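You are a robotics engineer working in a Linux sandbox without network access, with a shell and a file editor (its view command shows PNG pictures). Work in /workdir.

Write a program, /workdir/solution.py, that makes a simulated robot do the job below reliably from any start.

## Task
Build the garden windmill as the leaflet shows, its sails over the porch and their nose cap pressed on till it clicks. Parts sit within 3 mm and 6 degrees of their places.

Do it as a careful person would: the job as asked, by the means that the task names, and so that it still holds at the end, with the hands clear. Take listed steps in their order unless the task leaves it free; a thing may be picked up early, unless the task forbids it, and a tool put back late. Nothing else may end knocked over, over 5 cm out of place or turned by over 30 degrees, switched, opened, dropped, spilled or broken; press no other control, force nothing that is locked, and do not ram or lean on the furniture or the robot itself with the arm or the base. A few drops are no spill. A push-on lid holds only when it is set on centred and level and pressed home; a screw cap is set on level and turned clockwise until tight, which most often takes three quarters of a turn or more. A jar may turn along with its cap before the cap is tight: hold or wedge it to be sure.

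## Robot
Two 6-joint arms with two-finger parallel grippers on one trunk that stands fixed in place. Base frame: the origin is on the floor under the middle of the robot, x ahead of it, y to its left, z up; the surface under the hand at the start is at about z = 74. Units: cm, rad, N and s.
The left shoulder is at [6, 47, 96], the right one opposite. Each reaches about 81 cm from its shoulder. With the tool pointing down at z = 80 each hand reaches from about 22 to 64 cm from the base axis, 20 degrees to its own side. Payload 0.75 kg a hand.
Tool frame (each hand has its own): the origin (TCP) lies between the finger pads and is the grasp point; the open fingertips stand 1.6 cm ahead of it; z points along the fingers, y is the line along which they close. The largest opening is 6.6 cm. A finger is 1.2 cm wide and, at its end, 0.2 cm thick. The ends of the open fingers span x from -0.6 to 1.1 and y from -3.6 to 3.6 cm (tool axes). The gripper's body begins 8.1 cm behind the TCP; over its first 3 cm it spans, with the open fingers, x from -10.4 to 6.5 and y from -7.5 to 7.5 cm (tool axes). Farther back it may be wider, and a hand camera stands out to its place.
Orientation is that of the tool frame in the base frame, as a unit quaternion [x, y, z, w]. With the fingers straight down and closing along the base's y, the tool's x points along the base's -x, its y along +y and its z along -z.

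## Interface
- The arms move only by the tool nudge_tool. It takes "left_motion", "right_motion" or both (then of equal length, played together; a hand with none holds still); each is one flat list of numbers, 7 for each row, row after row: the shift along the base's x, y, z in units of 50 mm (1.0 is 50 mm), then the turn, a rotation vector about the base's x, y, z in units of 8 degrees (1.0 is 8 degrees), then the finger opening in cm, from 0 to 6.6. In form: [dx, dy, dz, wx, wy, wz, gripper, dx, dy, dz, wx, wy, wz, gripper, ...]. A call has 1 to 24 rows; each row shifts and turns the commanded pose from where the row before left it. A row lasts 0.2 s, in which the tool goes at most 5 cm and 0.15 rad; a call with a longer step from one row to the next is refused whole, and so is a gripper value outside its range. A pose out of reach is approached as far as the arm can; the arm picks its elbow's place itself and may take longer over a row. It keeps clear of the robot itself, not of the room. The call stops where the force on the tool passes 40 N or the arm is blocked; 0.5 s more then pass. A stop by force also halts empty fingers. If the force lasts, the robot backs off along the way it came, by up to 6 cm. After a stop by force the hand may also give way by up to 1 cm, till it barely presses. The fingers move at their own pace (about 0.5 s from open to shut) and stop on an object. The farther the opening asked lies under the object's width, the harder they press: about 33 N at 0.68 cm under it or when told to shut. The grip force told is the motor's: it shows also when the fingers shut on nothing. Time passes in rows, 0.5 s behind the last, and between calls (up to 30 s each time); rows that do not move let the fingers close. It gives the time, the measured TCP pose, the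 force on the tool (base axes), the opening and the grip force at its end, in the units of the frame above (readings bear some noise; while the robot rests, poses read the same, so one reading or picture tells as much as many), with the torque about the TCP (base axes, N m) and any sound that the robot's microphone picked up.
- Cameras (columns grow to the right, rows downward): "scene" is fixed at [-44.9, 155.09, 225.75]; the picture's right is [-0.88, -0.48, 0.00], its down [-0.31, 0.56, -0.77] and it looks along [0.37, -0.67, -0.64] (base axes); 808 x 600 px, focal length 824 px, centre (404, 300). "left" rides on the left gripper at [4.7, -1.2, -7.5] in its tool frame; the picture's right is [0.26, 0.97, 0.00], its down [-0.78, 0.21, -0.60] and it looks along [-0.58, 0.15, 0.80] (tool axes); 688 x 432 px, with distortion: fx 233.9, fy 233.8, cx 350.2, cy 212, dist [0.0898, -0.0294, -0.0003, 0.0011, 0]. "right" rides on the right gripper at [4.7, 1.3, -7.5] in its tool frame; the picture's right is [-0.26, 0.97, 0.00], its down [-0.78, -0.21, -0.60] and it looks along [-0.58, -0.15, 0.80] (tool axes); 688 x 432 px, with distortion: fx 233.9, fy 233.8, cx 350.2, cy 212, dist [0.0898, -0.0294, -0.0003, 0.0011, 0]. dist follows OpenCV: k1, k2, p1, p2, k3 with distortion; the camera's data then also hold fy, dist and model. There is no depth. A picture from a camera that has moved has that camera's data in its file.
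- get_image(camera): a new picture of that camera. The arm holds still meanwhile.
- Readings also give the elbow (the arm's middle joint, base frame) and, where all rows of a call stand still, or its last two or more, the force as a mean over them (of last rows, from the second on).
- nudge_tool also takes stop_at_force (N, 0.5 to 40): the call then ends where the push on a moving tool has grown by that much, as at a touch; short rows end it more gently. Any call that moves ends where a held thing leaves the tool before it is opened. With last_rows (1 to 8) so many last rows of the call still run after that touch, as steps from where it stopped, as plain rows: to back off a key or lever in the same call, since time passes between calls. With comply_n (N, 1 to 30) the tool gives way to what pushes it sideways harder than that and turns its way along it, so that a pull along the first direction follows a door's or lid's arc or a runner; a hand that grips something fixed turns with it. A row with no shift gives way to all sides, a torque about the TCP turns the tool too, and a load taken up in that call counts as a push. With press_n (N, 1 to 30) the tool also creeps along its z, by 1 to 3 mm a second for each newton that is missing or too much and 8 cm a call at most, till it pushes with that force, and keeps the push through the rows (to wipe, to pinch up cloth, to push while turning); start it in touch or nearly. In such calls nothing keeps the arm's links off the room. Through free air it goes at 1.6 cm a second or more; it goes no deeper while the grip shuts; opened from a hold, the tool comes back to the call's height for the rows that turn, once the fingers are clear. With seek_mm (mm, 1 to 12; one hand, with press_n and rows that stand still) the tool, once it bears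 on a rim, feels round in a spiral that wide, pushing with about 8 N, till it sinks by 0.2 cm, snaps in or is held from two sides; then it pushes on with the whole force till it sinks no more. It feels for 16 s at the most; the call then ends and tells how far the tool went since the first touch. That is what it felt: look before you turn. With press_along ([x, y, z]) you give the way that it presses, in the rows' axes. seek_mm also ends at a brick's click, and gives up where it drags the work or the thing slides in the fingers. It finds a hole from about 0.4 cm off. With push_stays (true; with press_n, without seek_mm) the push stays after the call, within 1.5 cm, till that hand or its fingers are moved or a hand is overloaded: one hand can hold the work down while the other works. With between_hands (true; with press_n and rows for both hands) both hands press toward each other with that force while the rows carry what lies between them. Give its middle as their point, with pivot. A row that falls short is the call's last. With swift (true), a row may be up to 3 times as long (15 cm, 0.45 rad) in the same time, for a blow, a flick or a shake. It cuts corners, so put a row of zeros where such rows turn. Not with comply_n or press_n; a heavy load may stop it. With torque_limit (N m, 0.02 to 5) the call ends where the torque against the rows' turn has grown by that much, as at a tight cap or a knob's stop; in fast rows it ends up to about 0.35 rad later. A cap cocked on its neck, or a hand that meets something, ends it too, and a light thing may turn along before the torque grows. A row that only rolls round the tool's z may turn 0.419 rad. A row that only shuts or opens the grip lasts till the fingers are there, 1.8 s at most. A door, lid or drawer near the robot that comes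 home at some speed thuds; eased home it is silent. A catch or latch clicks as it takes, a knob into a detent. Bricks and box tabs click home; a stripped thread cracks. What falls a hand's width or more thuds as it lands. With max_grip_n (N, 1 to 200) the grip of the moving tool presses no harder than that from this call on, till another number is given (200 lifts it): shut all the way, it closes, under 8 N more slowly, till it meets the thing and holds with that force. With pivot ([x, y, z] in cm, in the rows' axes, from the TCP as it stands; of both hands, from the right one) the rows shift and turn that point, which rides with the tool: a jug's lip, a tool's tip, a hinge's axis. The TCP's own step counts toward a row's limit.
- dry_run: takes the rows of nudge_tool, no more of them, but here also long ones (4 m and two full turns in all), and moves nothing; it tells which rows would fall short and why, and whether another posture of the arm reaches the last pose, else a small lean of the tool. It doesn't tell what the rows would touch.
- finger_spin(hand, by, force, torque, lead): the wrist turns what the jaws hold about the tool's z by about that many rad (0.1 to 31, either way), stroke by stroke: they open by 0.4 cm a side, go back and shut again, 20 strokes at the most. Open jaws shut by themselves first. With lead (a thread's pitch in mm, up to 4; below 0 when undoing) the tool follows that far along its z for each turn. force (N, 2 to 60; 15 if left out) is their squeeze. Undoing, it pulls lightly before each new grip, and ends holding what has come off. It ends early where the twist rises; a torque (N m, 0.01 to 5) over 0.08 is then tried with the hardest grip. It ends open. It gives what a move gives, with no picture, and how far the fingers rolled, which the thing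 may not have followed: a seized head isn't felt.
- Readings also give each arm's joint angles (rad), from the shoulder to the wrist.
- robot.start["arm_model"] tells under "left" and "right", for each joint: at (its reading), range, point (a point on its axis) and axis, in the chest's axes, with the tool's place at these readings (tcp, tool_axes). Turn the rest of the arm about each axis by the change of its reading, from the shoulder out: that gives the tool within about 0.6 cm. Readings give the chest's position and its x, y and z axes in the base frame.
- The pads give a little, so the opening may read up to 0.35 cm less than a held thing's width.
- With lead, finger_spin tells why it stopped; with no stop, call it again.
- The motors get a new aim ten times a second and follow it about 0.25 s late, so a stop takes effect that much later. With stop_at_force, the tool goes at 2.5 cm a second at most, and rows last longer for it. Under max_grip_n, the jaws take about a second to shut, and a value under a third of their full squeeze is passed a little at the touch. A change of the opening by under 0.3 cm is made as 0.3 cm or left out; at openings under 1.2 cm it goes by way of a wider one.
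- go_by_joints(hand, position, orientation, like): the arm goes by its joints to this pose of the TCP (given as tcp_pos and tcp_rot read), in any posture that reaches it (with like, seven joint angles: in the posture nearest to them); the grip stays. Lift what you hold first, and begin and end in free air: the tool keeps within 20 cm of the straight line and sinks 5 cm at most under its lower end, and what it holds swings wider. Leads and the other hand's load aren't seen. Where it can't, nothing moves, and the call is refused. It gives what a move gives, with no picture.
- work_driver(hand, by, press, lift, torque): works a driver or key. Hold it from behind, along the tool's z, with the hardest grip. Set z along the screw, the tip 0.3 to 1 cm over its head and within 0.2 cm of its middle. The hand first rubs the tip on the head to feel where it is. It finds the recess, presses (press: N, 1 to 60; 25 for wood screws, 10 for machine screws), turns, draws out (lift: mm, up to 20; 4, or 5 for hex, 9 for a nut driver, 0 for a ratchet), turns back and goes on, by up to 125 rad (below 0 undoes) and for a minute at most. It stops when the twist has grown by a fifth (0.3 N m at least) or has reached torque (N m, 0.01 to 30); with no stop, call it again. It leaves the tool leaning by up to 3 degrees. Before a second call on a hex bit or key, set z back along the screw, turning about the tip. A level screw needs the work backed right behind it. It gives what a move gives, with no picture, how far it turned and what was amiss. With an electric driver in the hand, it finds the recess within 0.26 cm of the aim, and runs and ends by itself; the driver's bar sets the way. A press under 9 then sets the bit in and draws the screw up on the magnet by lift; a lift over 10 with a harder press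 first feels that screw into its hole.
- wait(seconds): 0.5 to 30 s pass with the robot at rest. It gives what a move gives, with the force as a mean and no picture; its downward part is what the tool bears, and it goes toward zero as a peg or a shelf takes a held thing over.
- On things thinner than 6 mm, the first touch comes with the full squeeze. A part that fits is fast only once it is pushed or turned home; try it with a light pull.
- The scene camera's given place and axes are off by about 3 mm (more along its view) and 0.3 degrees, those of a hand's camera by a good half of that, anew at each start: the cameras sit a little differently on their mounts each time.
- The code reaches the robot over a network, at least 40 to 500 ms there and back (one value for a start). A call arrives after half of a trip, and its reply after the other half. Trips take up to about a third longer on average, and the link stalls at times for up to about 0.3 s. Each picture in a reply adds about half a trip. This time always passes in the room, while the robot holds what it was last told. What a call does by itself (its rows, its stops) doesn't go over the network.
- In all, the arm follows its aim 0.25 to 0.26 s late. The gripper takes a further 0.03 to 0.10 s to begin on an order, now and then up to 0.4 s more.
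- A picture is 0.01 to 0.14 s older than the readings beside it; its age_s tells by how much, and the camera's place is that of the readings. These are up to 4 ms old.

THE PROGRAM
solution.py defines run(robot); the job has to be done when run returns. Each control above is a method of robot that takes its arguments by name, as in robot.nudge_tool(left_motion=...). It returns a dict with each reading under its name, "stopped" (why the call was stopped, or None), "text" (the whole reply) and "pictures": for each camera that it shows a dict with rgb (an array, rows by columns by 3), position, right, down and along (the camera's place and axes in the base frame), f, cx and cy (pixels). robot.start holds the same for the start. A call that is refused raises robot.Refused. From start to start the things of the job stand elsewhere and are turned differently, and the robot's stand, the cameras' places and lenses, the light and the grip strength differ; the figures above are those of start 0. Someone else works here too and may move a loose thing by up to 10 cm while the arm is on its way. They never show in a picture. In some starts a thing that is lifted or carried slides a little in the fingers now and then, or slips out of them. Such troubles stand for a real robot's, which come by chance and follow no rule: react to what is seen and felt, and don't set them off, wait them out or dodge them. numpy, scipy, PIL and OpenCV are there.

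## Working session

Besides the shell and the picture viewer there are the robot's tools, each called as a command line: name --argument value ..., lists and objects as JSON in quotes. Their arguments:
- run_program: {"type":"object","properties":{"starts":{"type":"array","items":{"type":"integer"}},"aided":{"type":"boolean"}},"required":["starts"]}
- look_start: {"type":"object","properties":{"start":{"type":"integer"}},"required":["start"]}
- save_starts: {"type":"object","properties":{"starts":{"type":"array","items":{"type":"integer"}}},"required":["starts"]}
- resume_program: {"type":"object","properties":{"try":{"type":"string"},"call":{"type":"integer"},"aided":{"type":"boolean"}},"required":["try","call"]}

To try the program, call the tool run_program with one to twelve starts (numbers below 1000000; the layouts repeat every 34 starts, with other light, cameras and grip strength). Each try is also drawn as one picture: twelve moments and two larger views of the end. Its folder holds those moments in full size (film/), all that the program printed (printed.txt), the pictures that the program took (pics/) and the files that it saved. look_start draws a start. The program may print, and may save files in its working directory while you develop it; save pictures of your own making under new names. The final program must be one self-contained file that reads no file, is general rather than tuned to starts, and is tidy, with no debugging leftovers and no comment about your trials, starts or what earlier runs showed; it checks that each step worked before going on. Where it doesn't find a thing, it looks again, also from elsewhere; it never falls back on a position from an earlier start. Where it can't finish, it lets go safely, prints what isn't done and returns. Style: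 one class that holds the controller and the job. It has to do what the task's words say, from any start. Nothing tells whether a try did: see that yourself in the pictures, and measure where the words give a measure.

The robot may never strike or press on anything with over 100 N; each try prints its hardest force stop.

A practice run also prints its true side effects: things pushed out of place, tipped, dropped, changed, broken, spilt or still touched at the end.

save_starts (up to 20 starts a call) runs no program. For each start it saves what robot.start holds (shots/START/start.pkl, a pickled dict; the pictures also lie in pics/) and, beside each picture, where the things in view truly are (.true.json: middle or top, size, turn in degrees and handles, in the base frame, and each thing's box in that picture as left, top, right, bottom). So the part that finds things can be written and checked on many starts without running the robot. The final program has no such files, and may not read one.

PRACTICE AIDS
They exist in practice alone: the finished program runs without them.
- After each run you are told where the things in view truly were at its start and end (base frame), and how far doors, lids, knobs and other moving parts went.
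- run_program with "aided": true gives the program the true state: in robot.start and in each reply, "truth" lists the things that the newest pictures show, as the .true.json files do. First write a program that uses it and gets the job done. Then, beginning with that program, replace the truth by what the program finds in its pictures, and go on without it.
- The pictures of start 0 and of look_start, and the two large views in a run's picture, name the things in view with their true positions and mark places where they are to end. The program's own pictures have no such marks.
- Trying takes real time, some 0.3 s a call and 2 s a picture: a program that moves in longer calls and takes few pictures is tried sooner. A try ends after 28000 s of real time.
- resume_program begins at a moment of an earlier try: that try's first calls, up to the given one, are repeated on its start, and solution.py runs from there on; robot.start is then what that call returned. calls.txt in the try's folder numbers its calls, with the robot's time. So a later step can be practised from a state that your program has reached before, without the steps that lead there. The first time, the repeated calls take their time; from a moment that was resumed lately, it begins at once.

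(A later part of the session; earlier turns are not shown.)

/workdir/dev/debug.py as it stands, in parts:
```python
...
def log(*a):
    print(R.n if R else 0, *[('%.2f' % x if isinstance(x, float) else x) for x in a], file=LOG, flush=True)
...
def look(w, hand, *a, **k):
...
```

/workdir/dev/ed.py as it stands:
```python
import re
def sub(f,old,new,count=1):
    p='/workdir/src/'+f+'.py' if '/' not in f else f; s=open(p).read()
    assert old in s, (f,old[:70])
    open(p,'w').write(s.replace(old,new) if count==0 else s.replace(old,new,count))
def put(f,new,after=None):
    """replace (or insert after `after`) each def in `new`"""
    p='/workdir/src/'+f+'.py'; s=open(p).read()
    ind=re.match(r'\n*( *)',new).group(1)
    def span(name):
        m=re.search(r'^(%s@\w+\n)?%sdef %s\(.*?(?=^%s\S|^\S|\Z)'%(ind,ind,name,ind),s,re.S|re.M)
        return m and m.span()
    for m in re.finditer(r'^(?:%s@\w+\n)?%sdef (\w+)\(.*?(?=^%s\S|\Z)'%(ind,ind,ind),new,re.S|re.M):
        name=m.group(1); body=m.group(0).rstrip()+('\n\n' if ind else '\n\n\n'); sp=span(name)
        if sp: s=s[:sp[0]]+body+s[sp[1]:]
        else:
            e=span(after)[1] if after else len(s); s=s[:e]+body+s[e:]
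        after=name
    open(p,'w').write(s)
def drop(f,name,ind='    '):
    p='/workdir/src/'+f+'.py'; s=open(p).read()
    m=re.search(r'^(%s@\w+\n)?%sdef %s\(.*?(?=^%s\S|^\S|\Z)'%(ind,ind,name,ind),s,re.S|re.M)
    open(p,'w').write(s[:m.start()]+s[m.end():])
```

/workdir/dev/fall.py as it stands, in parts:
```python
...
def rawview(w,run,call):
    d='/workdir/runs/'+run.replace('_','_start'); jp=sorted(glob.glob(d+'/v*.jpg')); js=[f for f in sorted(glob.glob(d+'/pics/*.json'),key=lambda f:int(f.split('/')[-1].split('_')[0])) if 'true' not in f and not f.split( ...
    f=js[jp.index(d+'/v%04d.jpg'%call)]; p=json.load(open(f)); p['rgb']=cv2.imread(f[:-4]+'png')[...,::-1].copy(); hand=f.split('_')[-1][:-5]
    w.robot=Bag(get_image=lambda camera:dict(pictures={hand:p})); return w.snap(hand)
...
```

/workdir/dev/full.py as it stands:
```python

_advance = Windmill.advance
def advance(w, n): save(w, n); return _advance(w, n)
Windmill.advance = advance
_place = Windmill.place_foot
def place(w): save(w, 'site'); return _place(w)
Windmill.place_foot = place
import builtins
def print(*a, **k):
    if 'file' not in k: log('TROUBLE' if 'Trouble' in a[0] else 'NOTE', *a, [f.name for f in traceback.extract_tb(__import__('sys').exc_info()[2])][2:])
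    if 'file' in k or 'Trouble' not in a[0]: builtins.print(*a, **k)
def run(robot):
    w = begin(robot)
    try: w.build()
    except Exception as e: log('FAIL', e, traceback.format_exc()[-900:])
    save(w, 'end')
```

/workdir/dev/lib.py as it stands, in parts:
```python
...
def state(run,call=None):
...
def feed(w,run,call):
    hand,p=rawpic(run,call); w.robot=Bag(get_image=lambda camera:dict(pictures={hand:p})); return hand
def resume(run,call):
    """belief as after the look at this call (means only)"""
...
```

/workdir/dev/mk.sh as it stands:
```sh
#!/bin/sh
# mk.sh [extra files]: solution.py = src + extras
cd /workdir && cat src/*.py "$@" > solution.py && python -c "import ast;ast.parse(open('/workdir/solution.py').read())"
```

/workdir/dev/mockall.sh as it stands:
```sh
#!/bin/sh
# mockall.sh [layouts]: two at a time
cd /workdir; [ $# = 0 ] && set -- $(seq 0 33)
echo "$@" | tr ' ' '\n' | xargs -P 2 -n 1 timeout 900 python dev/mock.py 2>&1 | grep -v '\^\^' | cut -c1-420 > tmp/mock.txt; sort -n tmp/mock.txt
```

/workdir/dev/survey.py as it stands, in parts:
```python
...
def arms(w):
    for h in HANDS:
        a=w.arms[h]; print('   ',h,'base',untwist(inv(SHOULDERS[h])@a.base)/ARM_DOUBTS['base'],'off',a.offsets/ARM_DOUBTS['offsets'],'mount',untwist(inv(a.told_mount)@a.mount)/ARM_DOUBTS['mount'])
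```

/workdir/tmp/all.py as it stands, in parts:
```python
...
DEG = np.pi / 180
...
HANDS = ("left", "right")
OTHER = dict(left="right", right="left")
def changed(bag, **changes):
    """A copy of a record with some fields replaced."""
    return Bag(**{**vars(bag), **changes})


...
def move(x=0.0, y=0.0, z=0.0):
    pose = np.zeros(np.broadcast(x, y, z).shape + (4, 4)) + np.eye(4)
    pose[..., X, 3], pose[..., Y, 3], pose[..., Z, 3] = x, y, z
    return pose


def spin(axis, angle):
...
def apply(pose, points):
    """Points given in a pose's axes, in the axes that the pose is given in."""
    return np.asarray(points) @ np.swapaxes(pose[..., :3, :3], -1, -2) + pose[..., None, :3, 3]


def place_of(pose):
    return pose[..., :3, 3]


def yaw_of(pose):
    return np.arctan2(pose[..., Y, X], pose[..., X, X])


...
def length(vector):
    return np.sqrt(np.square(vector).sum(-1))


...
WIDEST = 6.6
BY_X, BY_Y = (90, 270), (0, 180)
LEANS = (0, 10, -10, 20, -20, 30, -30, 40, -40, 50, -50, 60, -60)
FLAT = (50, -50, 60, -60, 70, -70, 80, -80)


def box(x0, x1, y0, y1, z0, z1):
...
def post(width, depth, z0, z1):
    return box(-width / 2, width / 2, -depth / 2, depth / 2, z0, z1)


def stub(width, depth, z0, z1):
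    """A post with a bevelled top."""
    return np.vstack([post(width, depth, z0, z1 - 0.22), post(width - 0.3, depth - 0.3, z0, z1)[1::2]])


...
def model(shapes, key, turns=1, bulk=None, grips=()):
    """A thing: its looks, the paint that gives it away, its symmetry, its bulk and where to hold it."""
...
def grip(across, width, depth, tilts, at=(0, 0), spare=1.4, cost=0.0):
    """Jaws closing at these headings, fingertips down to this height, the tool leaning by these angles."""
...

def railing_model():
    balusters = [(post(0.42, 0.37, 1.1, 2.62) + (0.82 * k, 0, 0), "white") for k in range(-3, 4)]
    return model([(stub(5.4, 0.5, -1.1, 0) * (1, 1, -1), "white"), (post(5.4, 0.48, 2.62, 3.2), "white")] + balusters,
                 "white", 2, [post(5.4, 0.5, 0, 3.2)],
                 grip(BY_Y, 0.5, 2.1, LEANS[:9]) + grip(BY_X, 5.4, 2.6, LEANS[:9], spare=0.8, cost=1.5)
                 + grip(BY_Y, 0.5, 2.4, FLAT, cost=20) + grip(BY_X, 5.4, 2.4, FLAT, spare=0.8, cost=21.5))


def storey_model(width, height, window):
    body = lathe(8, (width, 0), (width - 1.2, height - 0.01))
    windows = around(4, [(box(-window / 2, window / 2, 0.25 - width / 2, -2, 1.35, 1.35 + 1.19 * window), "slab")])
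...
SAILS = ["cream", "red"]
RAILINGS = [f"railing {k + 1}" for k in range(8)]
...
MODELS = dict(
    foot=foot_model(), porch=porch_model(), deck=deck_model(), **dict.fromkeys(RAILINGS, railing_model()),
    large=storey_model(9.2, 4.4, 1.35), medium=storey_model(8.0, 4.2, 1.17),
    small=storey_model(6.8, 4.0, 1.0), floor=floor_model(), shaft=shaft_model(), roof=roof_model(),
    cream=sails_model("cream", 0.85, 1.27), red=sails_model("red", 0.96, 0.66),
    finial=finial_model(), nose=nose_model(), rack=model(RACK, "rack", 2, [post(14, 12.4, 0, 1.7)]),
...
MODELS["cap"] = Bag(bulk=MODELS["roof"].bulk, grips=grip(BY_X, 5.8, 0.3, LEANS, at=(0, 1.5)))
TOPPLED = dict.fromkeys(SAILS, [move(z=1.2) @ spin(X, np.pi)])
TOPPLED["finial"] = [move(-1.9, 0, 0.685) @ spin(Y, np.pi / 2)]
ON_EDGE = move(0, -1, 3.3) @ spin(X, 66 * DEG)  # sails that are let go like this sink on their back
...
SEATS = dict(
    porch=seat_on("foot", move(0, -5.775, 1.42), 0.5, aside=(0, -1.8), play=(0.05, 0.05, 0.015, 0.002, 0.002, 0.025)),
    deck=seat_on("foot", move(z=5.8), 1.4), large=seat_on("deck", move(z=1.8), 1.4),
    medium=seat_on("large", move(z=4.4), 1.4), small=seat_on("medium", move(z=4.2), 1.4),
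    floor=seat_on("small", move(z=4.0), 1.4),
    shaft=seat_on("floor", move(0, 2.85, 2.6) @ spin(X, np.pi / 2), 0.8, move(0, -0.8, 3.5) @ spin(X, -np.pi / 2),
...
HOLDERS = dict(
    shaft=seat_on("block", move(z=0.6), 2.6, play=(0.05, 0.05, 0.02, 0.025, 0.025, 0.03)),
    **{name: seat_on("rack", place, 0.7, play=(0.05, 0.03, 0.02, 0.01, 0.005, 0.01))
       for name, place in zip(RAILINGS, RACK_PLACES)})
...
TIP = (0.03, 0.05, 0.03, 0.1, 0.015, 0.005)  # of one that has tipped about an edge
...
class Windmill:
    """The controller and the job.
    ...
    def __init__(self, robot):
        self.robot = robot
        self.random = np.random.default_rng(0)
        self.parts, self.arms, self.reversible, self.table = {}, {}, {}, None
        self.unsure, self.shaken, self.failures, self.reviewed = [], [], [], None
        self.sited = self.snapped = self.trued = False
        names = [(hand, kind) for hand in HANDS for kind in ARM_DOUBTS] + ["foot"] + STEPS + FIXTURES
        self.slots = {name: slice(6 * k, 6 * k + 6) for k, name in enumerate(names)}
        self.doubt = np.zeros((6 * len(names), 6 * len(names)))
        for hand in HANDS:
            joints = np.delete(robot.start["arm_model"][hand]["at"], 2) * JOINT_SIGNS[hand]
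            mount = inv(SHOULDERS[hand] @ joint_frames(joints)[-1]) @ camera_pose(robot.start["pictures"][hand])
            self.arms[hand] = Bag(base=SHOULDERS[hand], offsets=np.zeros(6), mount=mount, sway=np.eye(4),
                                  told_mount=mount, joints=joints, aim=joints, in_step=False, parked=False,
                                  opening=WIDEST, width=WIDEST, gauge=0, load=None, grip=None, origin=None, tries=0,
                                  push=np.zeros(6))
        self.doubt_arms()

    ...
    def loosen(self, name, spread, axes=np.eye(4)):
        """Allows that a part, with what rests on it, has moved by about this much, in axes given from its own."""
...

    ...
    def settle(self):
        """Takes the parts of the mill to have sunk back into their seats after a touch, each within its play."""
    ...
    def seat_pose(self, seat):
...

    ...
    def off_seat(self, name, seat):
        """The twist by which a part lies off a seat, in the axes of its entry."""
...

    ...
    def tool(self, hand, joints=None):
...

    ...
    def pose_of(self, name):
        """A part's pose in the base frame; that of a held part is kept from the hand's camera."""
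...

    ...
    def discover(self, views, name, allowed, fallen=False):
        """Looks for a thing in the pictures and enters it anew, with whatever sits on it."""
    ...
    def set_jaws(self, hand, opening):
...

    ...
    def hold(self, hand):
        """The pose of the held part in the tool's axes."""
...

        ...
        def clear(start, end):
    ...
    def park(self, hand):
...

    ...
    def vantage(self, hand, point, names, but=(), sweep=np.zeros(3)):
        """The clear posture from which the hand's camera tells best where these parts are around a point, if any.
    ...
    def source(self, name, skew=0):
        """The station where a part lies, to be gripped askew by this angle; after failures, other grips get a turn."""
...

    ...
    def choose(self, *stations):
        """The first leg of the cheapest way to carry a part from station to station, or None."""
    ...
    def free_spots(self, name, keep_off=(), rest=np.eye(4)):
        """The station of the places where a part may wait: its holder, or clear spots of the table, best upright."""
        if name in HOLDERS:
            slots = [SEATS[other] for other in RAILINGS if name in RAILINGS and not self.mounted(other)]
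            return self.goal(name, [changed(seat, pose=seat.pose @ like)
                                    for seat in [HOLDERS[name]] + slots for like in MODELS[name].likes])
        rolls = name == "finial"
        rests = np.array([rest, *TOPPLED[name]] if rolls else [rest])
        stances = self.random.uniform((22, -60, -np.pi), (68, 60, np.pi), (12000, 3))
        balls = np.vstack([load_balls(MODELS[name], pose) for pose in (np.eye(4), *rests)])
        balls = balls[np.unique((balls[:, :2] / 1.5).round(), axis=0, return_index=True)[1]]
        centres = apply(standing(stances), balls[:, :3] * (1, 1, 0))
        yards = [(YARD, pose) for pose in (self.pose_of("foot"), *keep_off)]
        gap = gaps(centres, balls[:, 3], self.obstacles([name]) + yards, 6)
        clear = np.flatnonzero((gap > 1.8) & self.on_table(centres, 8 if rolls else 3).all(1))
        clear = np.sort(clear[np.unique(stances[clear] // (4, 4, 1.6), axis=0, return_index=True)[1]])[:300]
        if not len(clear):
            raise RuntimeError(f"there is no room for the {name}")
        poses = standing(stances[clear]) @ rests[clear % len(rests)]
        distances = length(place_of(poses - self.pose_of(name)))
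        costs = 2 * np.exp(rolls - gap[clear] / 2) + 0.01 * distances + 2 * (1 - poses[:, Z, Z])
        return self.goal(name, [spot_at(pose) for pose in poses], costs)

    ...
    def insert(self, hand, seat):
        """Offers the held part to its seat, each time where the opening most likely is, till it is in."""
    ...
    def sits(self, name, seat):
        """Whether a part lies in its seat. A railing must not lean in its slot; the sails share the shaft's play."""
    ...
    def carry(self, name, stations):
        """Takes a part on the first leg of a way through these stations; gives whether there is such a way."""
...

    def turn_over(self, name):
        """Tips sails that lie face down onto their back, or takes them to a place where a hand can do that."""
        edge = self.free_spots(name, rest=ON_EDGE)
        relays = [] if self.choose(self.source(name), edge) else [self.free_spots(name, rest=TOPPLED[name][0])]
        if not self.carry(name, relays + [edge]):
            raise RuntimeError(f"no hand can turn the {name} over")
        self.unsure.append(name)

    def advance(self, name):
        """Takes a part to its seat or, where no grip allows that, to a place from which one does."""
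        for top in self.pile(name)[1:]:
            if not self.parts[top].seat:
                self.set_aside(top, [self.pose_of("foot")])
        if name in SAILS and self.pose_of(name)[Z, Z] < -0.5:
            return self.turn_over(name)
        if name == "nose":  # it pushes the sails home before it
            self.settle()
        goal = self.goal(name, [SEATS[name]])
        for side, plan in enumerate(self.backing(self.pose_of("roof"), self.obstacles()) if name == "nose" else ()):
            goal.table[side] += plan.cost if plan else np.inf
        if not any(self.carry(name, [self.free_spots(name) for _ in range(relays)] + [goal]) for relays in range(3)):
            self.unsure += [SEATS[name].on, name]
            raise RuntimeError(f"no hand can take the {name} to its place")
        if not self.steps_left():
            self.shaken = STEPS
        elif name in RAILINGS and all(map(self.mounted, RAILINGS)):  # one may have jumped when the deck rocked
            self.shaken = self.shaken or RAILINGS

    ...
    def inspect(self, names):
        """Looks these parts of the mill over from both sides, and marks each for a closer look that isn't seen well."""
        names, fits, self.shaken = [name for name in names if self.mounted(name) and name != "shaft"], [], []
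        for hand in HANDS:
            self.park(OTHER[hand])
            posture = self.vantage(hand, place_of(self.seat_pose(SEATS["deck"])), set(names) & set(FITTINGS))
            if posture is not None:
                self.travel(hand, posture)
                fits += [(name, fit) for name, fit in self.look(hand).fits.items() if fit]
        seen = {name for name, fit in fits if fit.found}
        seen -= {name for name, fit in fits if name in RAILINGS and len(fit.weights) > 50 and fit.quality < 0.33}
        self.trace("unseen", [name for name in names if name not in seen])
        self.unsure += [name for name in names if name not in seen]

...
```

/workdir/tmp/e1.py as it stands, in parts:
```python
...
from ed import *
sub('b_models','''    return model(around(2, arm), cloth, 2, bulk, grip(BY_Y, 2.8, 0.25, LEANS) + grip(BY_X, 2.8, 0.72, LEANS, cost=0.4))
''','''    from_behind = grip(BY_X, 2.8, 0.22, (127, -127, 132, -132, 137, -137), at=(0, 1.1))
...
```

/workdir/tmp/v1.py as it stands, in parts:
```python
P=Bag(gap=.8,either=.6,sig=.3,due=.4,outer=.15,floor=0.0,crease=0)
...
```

```bash
cd /workdir && sed -n '88,160p' src/c_arm.py; sed -n '90,110p' dev/lib.py; cat dev/fall.py | head -40
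```

```text
FINGER_POINTS = np.vstack([FINGER, solid_set([(FINGER, "iron")], 0.7).points, KNUCKLE,
                           np.linspace(FINGER[4:6].mean(0), FINGER[6:].mean(0), 8)])
HAND_BALLS = np.array(
    [(0, y, -9.9, 2.0) for y in (-5.8, -3, 0, 3, 5.8)] + [(5.0, y, -8.6, 1.7) for y in (-1.2, 1.2)]
    + [(3, 0, -10.5, 2.2), (-4.5, 0, -12.5, 2.6)] + [(-8, y, z, 2.7) for y in (-1, 1) for z in (-10.6, -13)]
    + [(x, y, -8.9, 0.9) for x in (-0.9, 0.9) for y in (-6.8, 6.8)] + [(-3, 0, -9.7, 1.8)]
    + [(0, 0, z, 3.6) for z in (-13, -16.5, -20)])
FOREARM_BALLS = np.array([(0, 0, z, 3.6) for z in np.arange(-30, 0, 4.3)])


def jaw_points(points, opening):
    """Points of one finger, put on both at this opening, in the tool's axes."""
    return np.vstack([(points + (0, opening / 2, 0)) * (1, side, 1) for side in (1, -1)])


def hand_balls(opening, spare=0):
    """Centres and radii of balls that stand for the gripper and a margin round it, in the tool's axes."""
    fingers = jaw_points(FINGER_POINTS, opening)
    margins = (0.06 + 0.02 * spare) * (1.55 - fingers[:, Z])
    return np.vstack([np.c_[fingers, margins], HAND_BALLS + (0, 0, 0, 0.5 + 0.15 * spare)])


def finger_balls(opening):
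    """A few balls that enclose the fingers."""
    return np.array([(0, side * (opening / 2 + y), z, radius) for side in (1, -1)
                     for y, z, radius in ((0.2, 0.6, 1.2), (0.8, -2, 2), (1.6, -5.5, 2.9))])


def drawn_back(tools, out, distance):
    """Tool poses moved midway between this direction and their own way back."""
    return shifted(tools, distance * unit(unit(out) - tools[..., :3, Z]))


def drag_way(here, there):
    """The first few stances by which the foot is dragged toward another.

    In a turn on the spot its friction would twist the jaws open, so it is kept sliding to and fro while it turns.
    """
    change = stance_change(here, there)
    count = int(max(length(change[:2]) / 3.5, abs(change[2]) / 0.13)) + 1
    sway = np.sqrt(max(0, (18 * change[2]) ** 2 - length(change[:2]) ** 2)) / count / 2
    shares, sides = (np.arange(count) + 0.5) / count, (-1.0) ** np.arange(count)
    between = np.outer(shares, change) + np.outer(sides, sway * unit(np.cross(change + 0.01, UP)))
    return here + np.vstack([0 * change, between, change])[:8]


def fits_in(offsets, blur):
    """The chance that a part goes into its opening when it is this far off."""
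    return (0.5 - 0.5 * np.tanh((np.abs(offsets) - 0.07) / blur)).prod(-1)


def load_balls(thing, pose):
    """Points on and in a thing at this pose, as balls of no size."""
    points = np.vstack([thing.bulk.corners, thing.bulk.points])
    points = np.vstack([points, thing.middle + (points[::3] - thing.middle) * (0.5, 0.5, 1)])
    return np.c_[apply(pose, points), np.zeros(len(points))]


def gaps(centres, radii, obstacles, far=3.0):
    """For each set of balls, how near it comes to a (solids, pose) of the list; at most `far`."""
    gap = np.full(len(centres), far)
    low, high = centres - (radii + far)[:, None], centres + (radii + far)[:, None]
    lowest, highest = low.min(1), high.max(1)
    for solids, pose in obstacles:
        corners = apply(pose, solids.corners)
        sets = np.flatnonzero(((highest > corners.min(0)) & (lowest < corners.max(0))).all(-1))
        rows, balls = np.nonzero(((high[sets] > corners.min(0)) & (low[sets] < corners.max(0))).all(-1))
        if len(rows):
            distances = distance_to(solids, apply(inv(pose), centres[sets[rows], balls]))
            np.minimum.at(gap, sets[rows], distances - radii[balls])
    return gap


def feed(w,run,call):
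    hand,p=rawpic(run,call); w.robot=Bag(get_image=lambda camera:dict(pictures={hand:p})); return hand
def resume(run,call):
    """belief as after the look at this call (means only)"""
    d='/workdir/runs/'+run.replace('_','_start'); w=state(run,max(int(f[-8:-4]) for f in glob.glob(d+'/state*') if int(f[-8:-4])<=call))
    for f in sorted(glob.glob(d+'/v*.pkl')):
        if call-30<int(f[-8:-4])<=call:
            v=pickle.load(open(f,'rb'))
            for n,p in v['parts'].items(): w.parts[n].pose=p
            for k in ('base','offsets','mount','sway','joints','width'): setattr(w.arms[v['hand']],k,getattr(v['arm'],k))
    return w
exec(open('/workdir/dev/lib.py').read())
import re
def rawview(w,run,call):
    d='/workdir/runs/'+run.replace('_','_start'); jp=sorted(glob.glob(d+'/v*.jpg')); js=[f for f in sorted(glob.glob(d+'/pics/*.json'),key=lambda f:int(f.split('/')[-1].split('_')[0])) if 'true' not in f and not f.split('/')[-1].startswith('000')]
    f=js[jp.index(d+'/v%04d.jpg'%call)]; p=json.load(open(f)); p['rgb']=cv2.imread(f[:-4]+'png')[...,::-1].copy(); hand=f.split('_')[-1][:-5]
    w.robot=Bag(get_image=lambda camera:dict(pictures={hand:p})); return w.snap(hand)
def cases(runs):
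    for d in sorted(sum([glob.glob('/workdir/runs/%s*'%r.replace('_','_start')) for r in runs],[])):
        L=open(d+'/log.txt').read().split('\n'); run=d.split('/')[-1].replace('start','')
        for i,l in enumerate(L):
            m=re.match(r'(\d+) DROP (\w+)',l) or re.match(r'(\d+) TROUBLE Trouble with the (\w+): .*left the tool',l)
            if not m or m[2]=='foot': continue
            call,name=int(m[1]),m[2]; rev=next(x for x in L[i:] if ' review ' in x); rc=int(rev.split()[0])
            shots=[int(f[-8:-4]) for f in sorted(glob.glob(d+'/v*.jpg'))]; first=[c for c in shots if call<c<=rc]
            if int(rev.split()[-1])>0: continue
            st=max(int(f[-8:-4]) for f in glob.glob(d+'/state*') if int(f[-8:-4])<=call); w=state(run,st)
            v=pickle.load(open(d+'/v%04d.pkl'%rc,'rb'))
            for n,p in v['parts'].items(): w.parts[n].pose=p
            for k in ('base','offsets','mount','sway','joints','width'): setattr(w.arms[v['hand']],k,getattr(v['arm'],k))
            w.arms[OTHER[v['hand']]].joints=PARKED
            yield run,name,w,first,[c for c in shots if c>rc][:3]
if __name__=='__main__':
  for run,name,w,first,later in cases(sys.argv[1:]):
    views=[rawview(w,run,c) for c in first[-2:]+later[:1]]; t=time.time()
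    if w.pose_of(name)[Z,3]<81: continue
    f=w.discover(views,name,w.on_table,True); plan=w.choose(w.source(name),w.goal(name,[SEATS[name]]))
    print(run,name,'%.0fs'%(time.time()-t),w.off_seat(name,SEATS[name]),f and round(f.merit,2),plan and (plan.hand,round(plan.cost,2),plan.start),end=' ')
    if w.sits(name,SEATS[name]):
        n=dict(deck='large',floor='roof').get(name) or STEPS[STEPS.index(name)+1]; w.parts[n].pose=w.seat_pose(SEATS[n])@move(z=1.5); p=w.parts.pop(n)
        f=w.locate_fallen(views,MODELS[n],p.pose,w.seat_pose(SEATS[n])); print('NEG',n,f and f.merit,end='')
    print(flush=True)
```

```bash
cd /workdir && cat > tmp/e.py <<'EOF'
import sys; sys.path.insert(0,'dev')
from ed import *
sub('b_models','''FLAT = (50, -50, 60, -60, 70, -70, 80, -80)
''','''FLAT = (50, -50, 60, -60, 70, -70, 80, -80)
PRONE = move(0, 1.6, 0.25) @ spin(X, np.pi / 2)  # how a railing lies that has fallen over
''')
put('b_models','''
def railing_model():
    balusters = [(post(0.42, 0.37, 1.1, 2.62) + (0.82 * k, 0, 0), "white") for k in range(-3, 4)]
    grips = grip(BY_Y, 0.5, 2.1, LEANS[:9]) + grip(BY_X, 5.4, 2.6, LEANS[:9], spare=0.8, cost=1.5)
    grips += grip(BY_Y, 0.5, 2.4, FLAT, cost=20) + grip(BY_X, 5.4, 2.4, FLAT, spare=0.8, cost=21.5)
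    lying = grip(BY_X, 5.4, 0.15, LEANS[:9], (0, -1.1), 1.2, 24) + grip(BY_Y, 3.2, 0.15, LEANS, cost=24)
    grips += [changed(some, pose=spin(Z, turn) @ inv(PRONE) @ some.pose) for some in lying for turn in (0, np.pi)]
    return model([(stub(5.4, 0.5, -1.1, 0) * (1, 1, -1), "white"), (post(5.4, 0.48, 2.62, 3.2), "white")] + balusters,
                 "white", 2, [post(5.4, 0.5, 0, 3.2)], grips)
''')
sub('b_models','''TOPPLED = dict.fromkeys(SAILS, [move(z=1.2) @ spin(X, np.pi)])
''','''TOPPLED = dict.fromkeys(SAILS, [move(z=1.2) @ spin(X, np.pi)]) | dict.fromkeys(RAILINGS, [PRONE])
''')
sub('g_plan','''        if name in HOLDERS:
            slots''','''        if name in HOLDERS and rest is not PRONE:
            slots''')
put('h_job','''
    def turn_over(self, name):
        """Stands a fallen railing up or tips face-down sails onto their back; if need be, first moves them clear."""
        ends = self.free_spots(name, rest=ON_EDGE) if name in SAILS else self.free_spots(name)
        relays = [] if self.choose(self.source(name), ends) else [self.free_spots(name, rest=TOPPLED[name][0])]
        if not self.carry(name, relays + [ends]):
            raise RuntimeError(f"no hand can turn the {name} over")
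        self.unsure.append(name)
''')
sub('h_job','''        if name in SAILS and self.pose_of(name)[Z, Z] < -0.5:''','''        if name in SAILS + RAILINGS and self.pose_of(name)[Z, Z] < TOPPLED[name][0][Z, Z] + 0.5:''')
sub('h_job','''[], []
        for hand in HANDS:
            self.park(OTHER[hand])
            posture = self.vantage(hand, place_of(self.seat_pose(SEATS["deck"]))''','''[], []
        railings = [name for name in names if name in RAILINGS]
        for name in railings:
            self.loosen(name, TIP)
        for hand in HANDS:
            self.park(OTHER[hand])
            posture = self.vantage(hand, place_of(self.seat_pose(SEATS["deck"]))''')
sub('h_job','''        seen = {name for name, fit in fits if fit.found}
        seen -= {name for name, fit in fits if name in RAILINGS and''','''        seen = {name for name, fit in fits if fit.found and (name not in railings or self.sits(name, SEATS[name]))}
        seen -= {name for name, fit in fits if name in railings and''')
EOF
python tmp/e.py; python --version; grep -n "PRONE\|loosen(name, TIP" src/*.py; cat dev/flipplan.py | head -30; sed -n 80,88p src/c_arm.py
```

```text
Python 3.13.15
src/b_models.py:15:PRONE = move(0, 1.6, 0.25) @ spin(X, np.pi / 2)  # how a railing lies that has fallen over
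src/b_models.py:148:    grips += [changed(some, pose=spin(Z, turn) @ inv(PRONE) @ some.pose) for some in lying for turn in (0, np.pi)]
src/b_models.py:230:TOPPLED = dict.fromkeys(SAILS, [move(z=1.2) @ spin(X, np.pi)]) | dict.fromkeys(RAILINGS, [PRONE])
src/g_plan.py:204:        if name in HOLDERS and rest is not PRONE:
src/h_job.py:539:            self.loosen(name, TIP)
"""can a face-down sail at a random free place be turned over"""
exec(open('/workdir/dev/retake.py').read().split("if __name__")[0])
rng=np.random.default_rng(1); n=ok=0
for d in sorted(glob.glob('/workdir/runs/05[345]_start*'))[:int(sys.argv[1])]:
    w=endstate(d)
    for m in ('nose','finial'): del w.parts[m]
    w.enter('red',upright(40,0,TABLE,0),[.05]*6)
    spots=w.free_spots('red'); r=''
    good=[k for k in rng.permutation(len(spots.poses)) if np.isfinite(spots.table[:,k]).any() and abs(spots.poses[k][1,3])<42][:6]
    for k in good:
        w.enter('red',spots.poses[k]@TOPPLED['red'][0],[.05]*6)
        st=w.free_spots('red',rest=ON_EDGE)
        dn=w.free_spots('red',rest=TOPPLED['red'][0]); plan=w.choose(w.source('red'),st) or next(filter(None,(w.choose(w.source('red',s*DEG),dn,st) for s in (0,12,-12,22,-22,32,-32))),None); n+=1; ok+=bool(plan)
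        r+=' %s%s'%(place_of(spots.poses[k])[:2].round().astype(int),'%d'%(np.arccos(-plan.grip.pose[Z,Z])/DEG*np.sign(plan.grip.pose[Z,X])) if plan else 'NO')
    print(d[-12:],r,flush=True)
print(ok,n)
                        for frame, axis in zip(frames, JOINT_AXES)], -1)
    return joints + (ways * play - sag) / 1000 + torques / STIFFNESS


FINGER = np.array([(x, 0.11 * (1.4 - z) + outer * thickness, z) for outer in (0, 1) for x, z, thickness in (
    (-0.1, 1.55, 0.25), (0.92, 1.55, 0.25), (2.3, -5.2, 2.1), (-2.6, -5.2, 2.1))])
KNUCKLE = prism([(1.9, -3.6), (2.8, -4.8), (2.8, -5.5), (2.2, -7.3), (-2.2, -7.3), (-2.7, -5.3)], 0.65, 3.0)
JAW = solid_set([(FINGER + np.sign(FINGER - (0.4, 0, 0)) * (0.08, 0, 0.08), "hole"), (KNUCKLE, "hole")], 50)
FINGER_POINTS = np.vstack([FINGER, solid_set([(FINGER, "iron")], 0.7).points, KNUCKLE,
```

```bash
cd /workdir && ls runs/058_start231/v0{27,29,30,32}*.jpg | sed 's/.*v0//;s/.jpg//' | tr '\n' ' '; cat > tmp/t.py <<'EOF'
import sys; sys.argv=sys.argv[:1]
exec(open('/workdir/dev/fall.py').read().split("if __name__")[0])
run='058_231'; d='/workdir/runs/058_start231'
shots=[int(f[-8:-4]) for f in sorted(glob.glob(d+'/v*.jpg'))]
for end in (279,302,328):
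    w=resume(run,end if end>285 else 285)
    views=[rawview(w,run,c) for c in [c for c in shots if c<=end][-3:]]
    w.trace=lambda *a: a[0]=='cand' and a[5]>.4 and print('   ',*a[2:])
    f=w.discover(views,'railing 1',w.on_table,end==279); P=w.pose_of('railing 1')
    print(end,f.merit,apply(P,[MODELS['railing 1'].middle]),P[Z,Z],yaw_of(P)/DEG)
t=time.time()
ends=w.free_spots('railing 1'); p=w.choose(w.source('railing 1'),ends); print(p,time.time()-t)
for sk in (0,12,-12):
    p=w.choose(w.source('railing 1',sk*DEG),w.free_spots('railing 1',rest=PRONE),ends); print(p and (p.cost,p.hand,p.grip.width,(P@MODELS['railing 1'].likes[p.start]@p.grip.pose)[Z,Z]),time.time()-t)
EOF
python tmp/t.py
```

```text
274 277 279 290 292 295 297 300 302 305 309 320 323 326 328     [ 38.69 -11.66  74.25] -84.37357287694104 0.3889266509470586 0.8783397791909688 6.123233995736766e-17
    [ 35.58 -12.71  74.25] 95.27838126440264 0.288925187007801 0.6380953575174992 6.123233995736766e-17
    [ 38.65 -11.57  74.25] -83.20539070086669 0.3846943675411129 0.872272155237589 6.123233995736766e-17
    [ 38.71 -11.69  74.25] -85.38735169607654 0.387862134487071 0.8684669782788917 6.123233995736766e-17
279 0.8783397791909688 [[ 37.11 -11.82  74.25]] -0.0001342063539794758 -85.08318553565569
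    [ 37.75 -11.46  74.  ] -91.9917140971154 0.18309757232666013 0.4416178000074711 1.0
    [ 37.78 -11.41  74.  ] -92.01491552345112 0.18724923251105138 0.45098157841909964 1.0
    [ 38.69 -11.72  74.25] -85.60165527332856 0.3668404774493482 0.8846865265962593 6.123233995736766e-17
    [ 38.72 -11.67  74.25] -86.60594261631248 0.3676614995862617 0.8828195670729906 6.123233995736766e-17
302 0.8846865265962593 [[ 37.12 -11.81  74.25]] -0.00023418896560309827 -85.2930657338455
    [ 37.89 -11.4   74.  ] -92.24393875718256 0.1783943757778261 0.4119992867314586 1.0
    [ 38.69 -11.73  74.25] -85.74205062557371 0.36850322037935257 0.8814032076843821 6.123233995736766e-17
    [ 38.63 -10.95  74.25] -85.86017490455814 0.2788371172818271 0.8229663877007402 6.123233995736766e-17
    [38.81 -9.76 74.25] -100.574540930759 0.22308300523196947 0.7250612802961978 6.123233995736766e-17
328 0.8814032076843821 [[ 37.13 -11.83  74.25]] -0.000268186069102919 -85.28757781184913
None 0.15440726280212402
(np.float64(54.01829734355063), 'right', 3.2, np.float64(-0.9848084933645839)) 5.363645315170288
(np.float64(54.37821994540471), 'right', 3.2, np.float64(-0.8660276063948837)) 10.389986753463745
None 10.780937433242798
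```

```bash
cd /workdir && cat > tmp/t.py <<'EOF'
exec(open('/workdir/dev/lib.py').read())
import re
for d in sorted(glob.glob('/workdir/runs/058*')):
    run=d.split('/')[-1].replace('start','')
    L=[l for l in open(d+'/log.txt') if ' look ' in l or 'unseen' in l]
    for i,l in enumerate(L):
        if 'unseen' in l:
            calls=[int(x.split()[0]) for x in L[i-2:i]]
            nxt=min(int(f[-8:-4]) for f in glob.glob(d+'/state*') if int(f[-8:-4])>=calls[1])
            w=state(run,nxt)
            if '231' in run: continue
            for n in RAILINGS: w.parts[n].seat=SEATS[n]
            w.settle()
            for n in RAILINGS: w.loosen(n,TIP)
            for c in calls: v=w.look(feed(w,run,c))
            o=[w.off_seat(n,SEATS[n]) for n in RAILINGS]
            print(run,calls,np.array([x[1]-3.2*x[3] for x in o]),[n for n in RAILINGS if not w.sits(n,SEATS[n])],flush=True)
EOF
python tmp/t.py
cat > dev/raildrop.py <<'EOF'

DR = np.random.default_rng(); PLAN = set(DR.permutation(RAILINGS)[:5]); DONE = []
_follow = Windmill.follow
def follow(w, hand, postures, pace):
    a = w.arms[hand]; n = a.load
    if pace == 2.5 and n in PLAN and len(DONE) < 3:
        at = place_of(w.tool(hand, postures) @ w.hold(hand))
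        free = np.flatnonzero((length((at - place_of(w.pose_of('deck')))[:, :2]) > 10.5) & (length((at - place_of(w.pose_of('rack')))[:, :2]) > 10))
        if len(free):
            _follow(w, hand, postures[:DR.choice(free) + 1], pace); PLAN.discard(n); DONE.append(n); log('DROP', n, place_of(w.pose_of(n)))
            try: w.set_jaws(hand, min(a.width + 2.0, WIDEST))
            finally: a.width = 0
            raise RuntimeError('forced drop')
    return _follow(w, hand, postures, pace)
Windmill.follow = follow
PATIENCE = 6
_left = Windmill.steps_left
Windmill.steps_left = lambda w: [] if _left(w)[0] == 'large' else _left(w)
EOF
dev/mk.sh dev/debug.py dev/full.py && dev/mockall.sh 1 2 2>&1 | tail -4; dev/mk.sh dev/debug.py dev/full.py dev/raildrop.py
```

```text
058_229 [513, 516] [ 0.03  0.04  0.06  0.06  0.01  0.03  0.02 -0.01] []
058_229 [1082, 1085] [ 0.01  0.03  0.01  0.02 -0.02  0.05  0.03 -0.02] []
058_230 [685, 689] [ 0.02  0.01  0.03  0.01 -0.01  0.01  0.02  0.01] []
058_230 [1145, 1148] [-0.03 -0.01  0.   -0.03 -0.06  0.    0.04 -0.02] []
058_232 [491, 495] [ 0.03 -0.37  0.04 -0.03 -0.02  0.02  0.04  0.02] ['railing 2']
058_232 [981, 984] [-0.02 -0.36  0.01 -0.06 -0.05  0.03  0.03 -0.01] ['railing 2']
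058_233 [571, 574] [ 0.03  0.01  0.07  0.04  0.01 -0.02  0.02  0.02] []
058_233 [1072, 1075] [ 0.04  0.02  0.01  0.01 -0.01  0.02  0.03 -0.02] []
058_234 [650, 654] [ 0.01 -0.   -0.02 -0.   -0.01 -0.04  0.01 -0.02] []
058_234 [1170, 1173] [-0.04 -0.04 -0.02 -0.01 -0.04 -0.04  0.01 -0.03] []
058_235 [798, 802] [ 0.05 -0.    0.    0.01 -0.   -0.04  0.02 -0.  ] []
058_235 [1297, 1300] [-0.03 -0.02  0.01 -0.01 -0.06 -0.05  0.   -0.01] []
058_236 [604, 607] [ 0.02 -0.01  0.06  0.01  0.01 -0.03  0.01 -0.02] []
058_236 [1097, 1100] [-0.02 -0.02  0.02 -0.04 -0.04 -0.03  0.03 -0.03] []
058_237 [567, 570] [0.   0.02 0.02 0.01 0.05 0.07 0.01 0.01] []
058_237 [1063, 1066] [-0.06 -0.03  0.01 -0.02  0.02 -0.01 -0.05 -0.04] []
058_238 [698, 702] [ 0.03  0.04  0.01  0.03 -0.   -0.01 -0.   -0.01] []
058_238 [1162, 1165] [-0.02  0.   -0.01 -0.   -0.06 -0.05 -0.01 -0.02] []
058_239 [643, 646] [ 0.02 -0.   -0.03  0.01  0.01  0.03  0.01 -0.01] []
058_239 [1150, 1153] [ 0.03 -0.03 -0.05  0.    0.02  0.09  0.03 -0.05] []
058_240 [639, 643] [-0.02  0.04 -0.01 -0.   -0.02 -0.   -0.02  0.01] []
058_240 [1113, 1116] [-0.05 -0.01 -0.04 -0.02 -0.04 -0.03 -0.05  0.  ] []
1 calls 1105 72s carries 24 slides 4 missing [] [] 0
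2 calls 1016 75s carries 22 slides 3 missing [] [] 0
```

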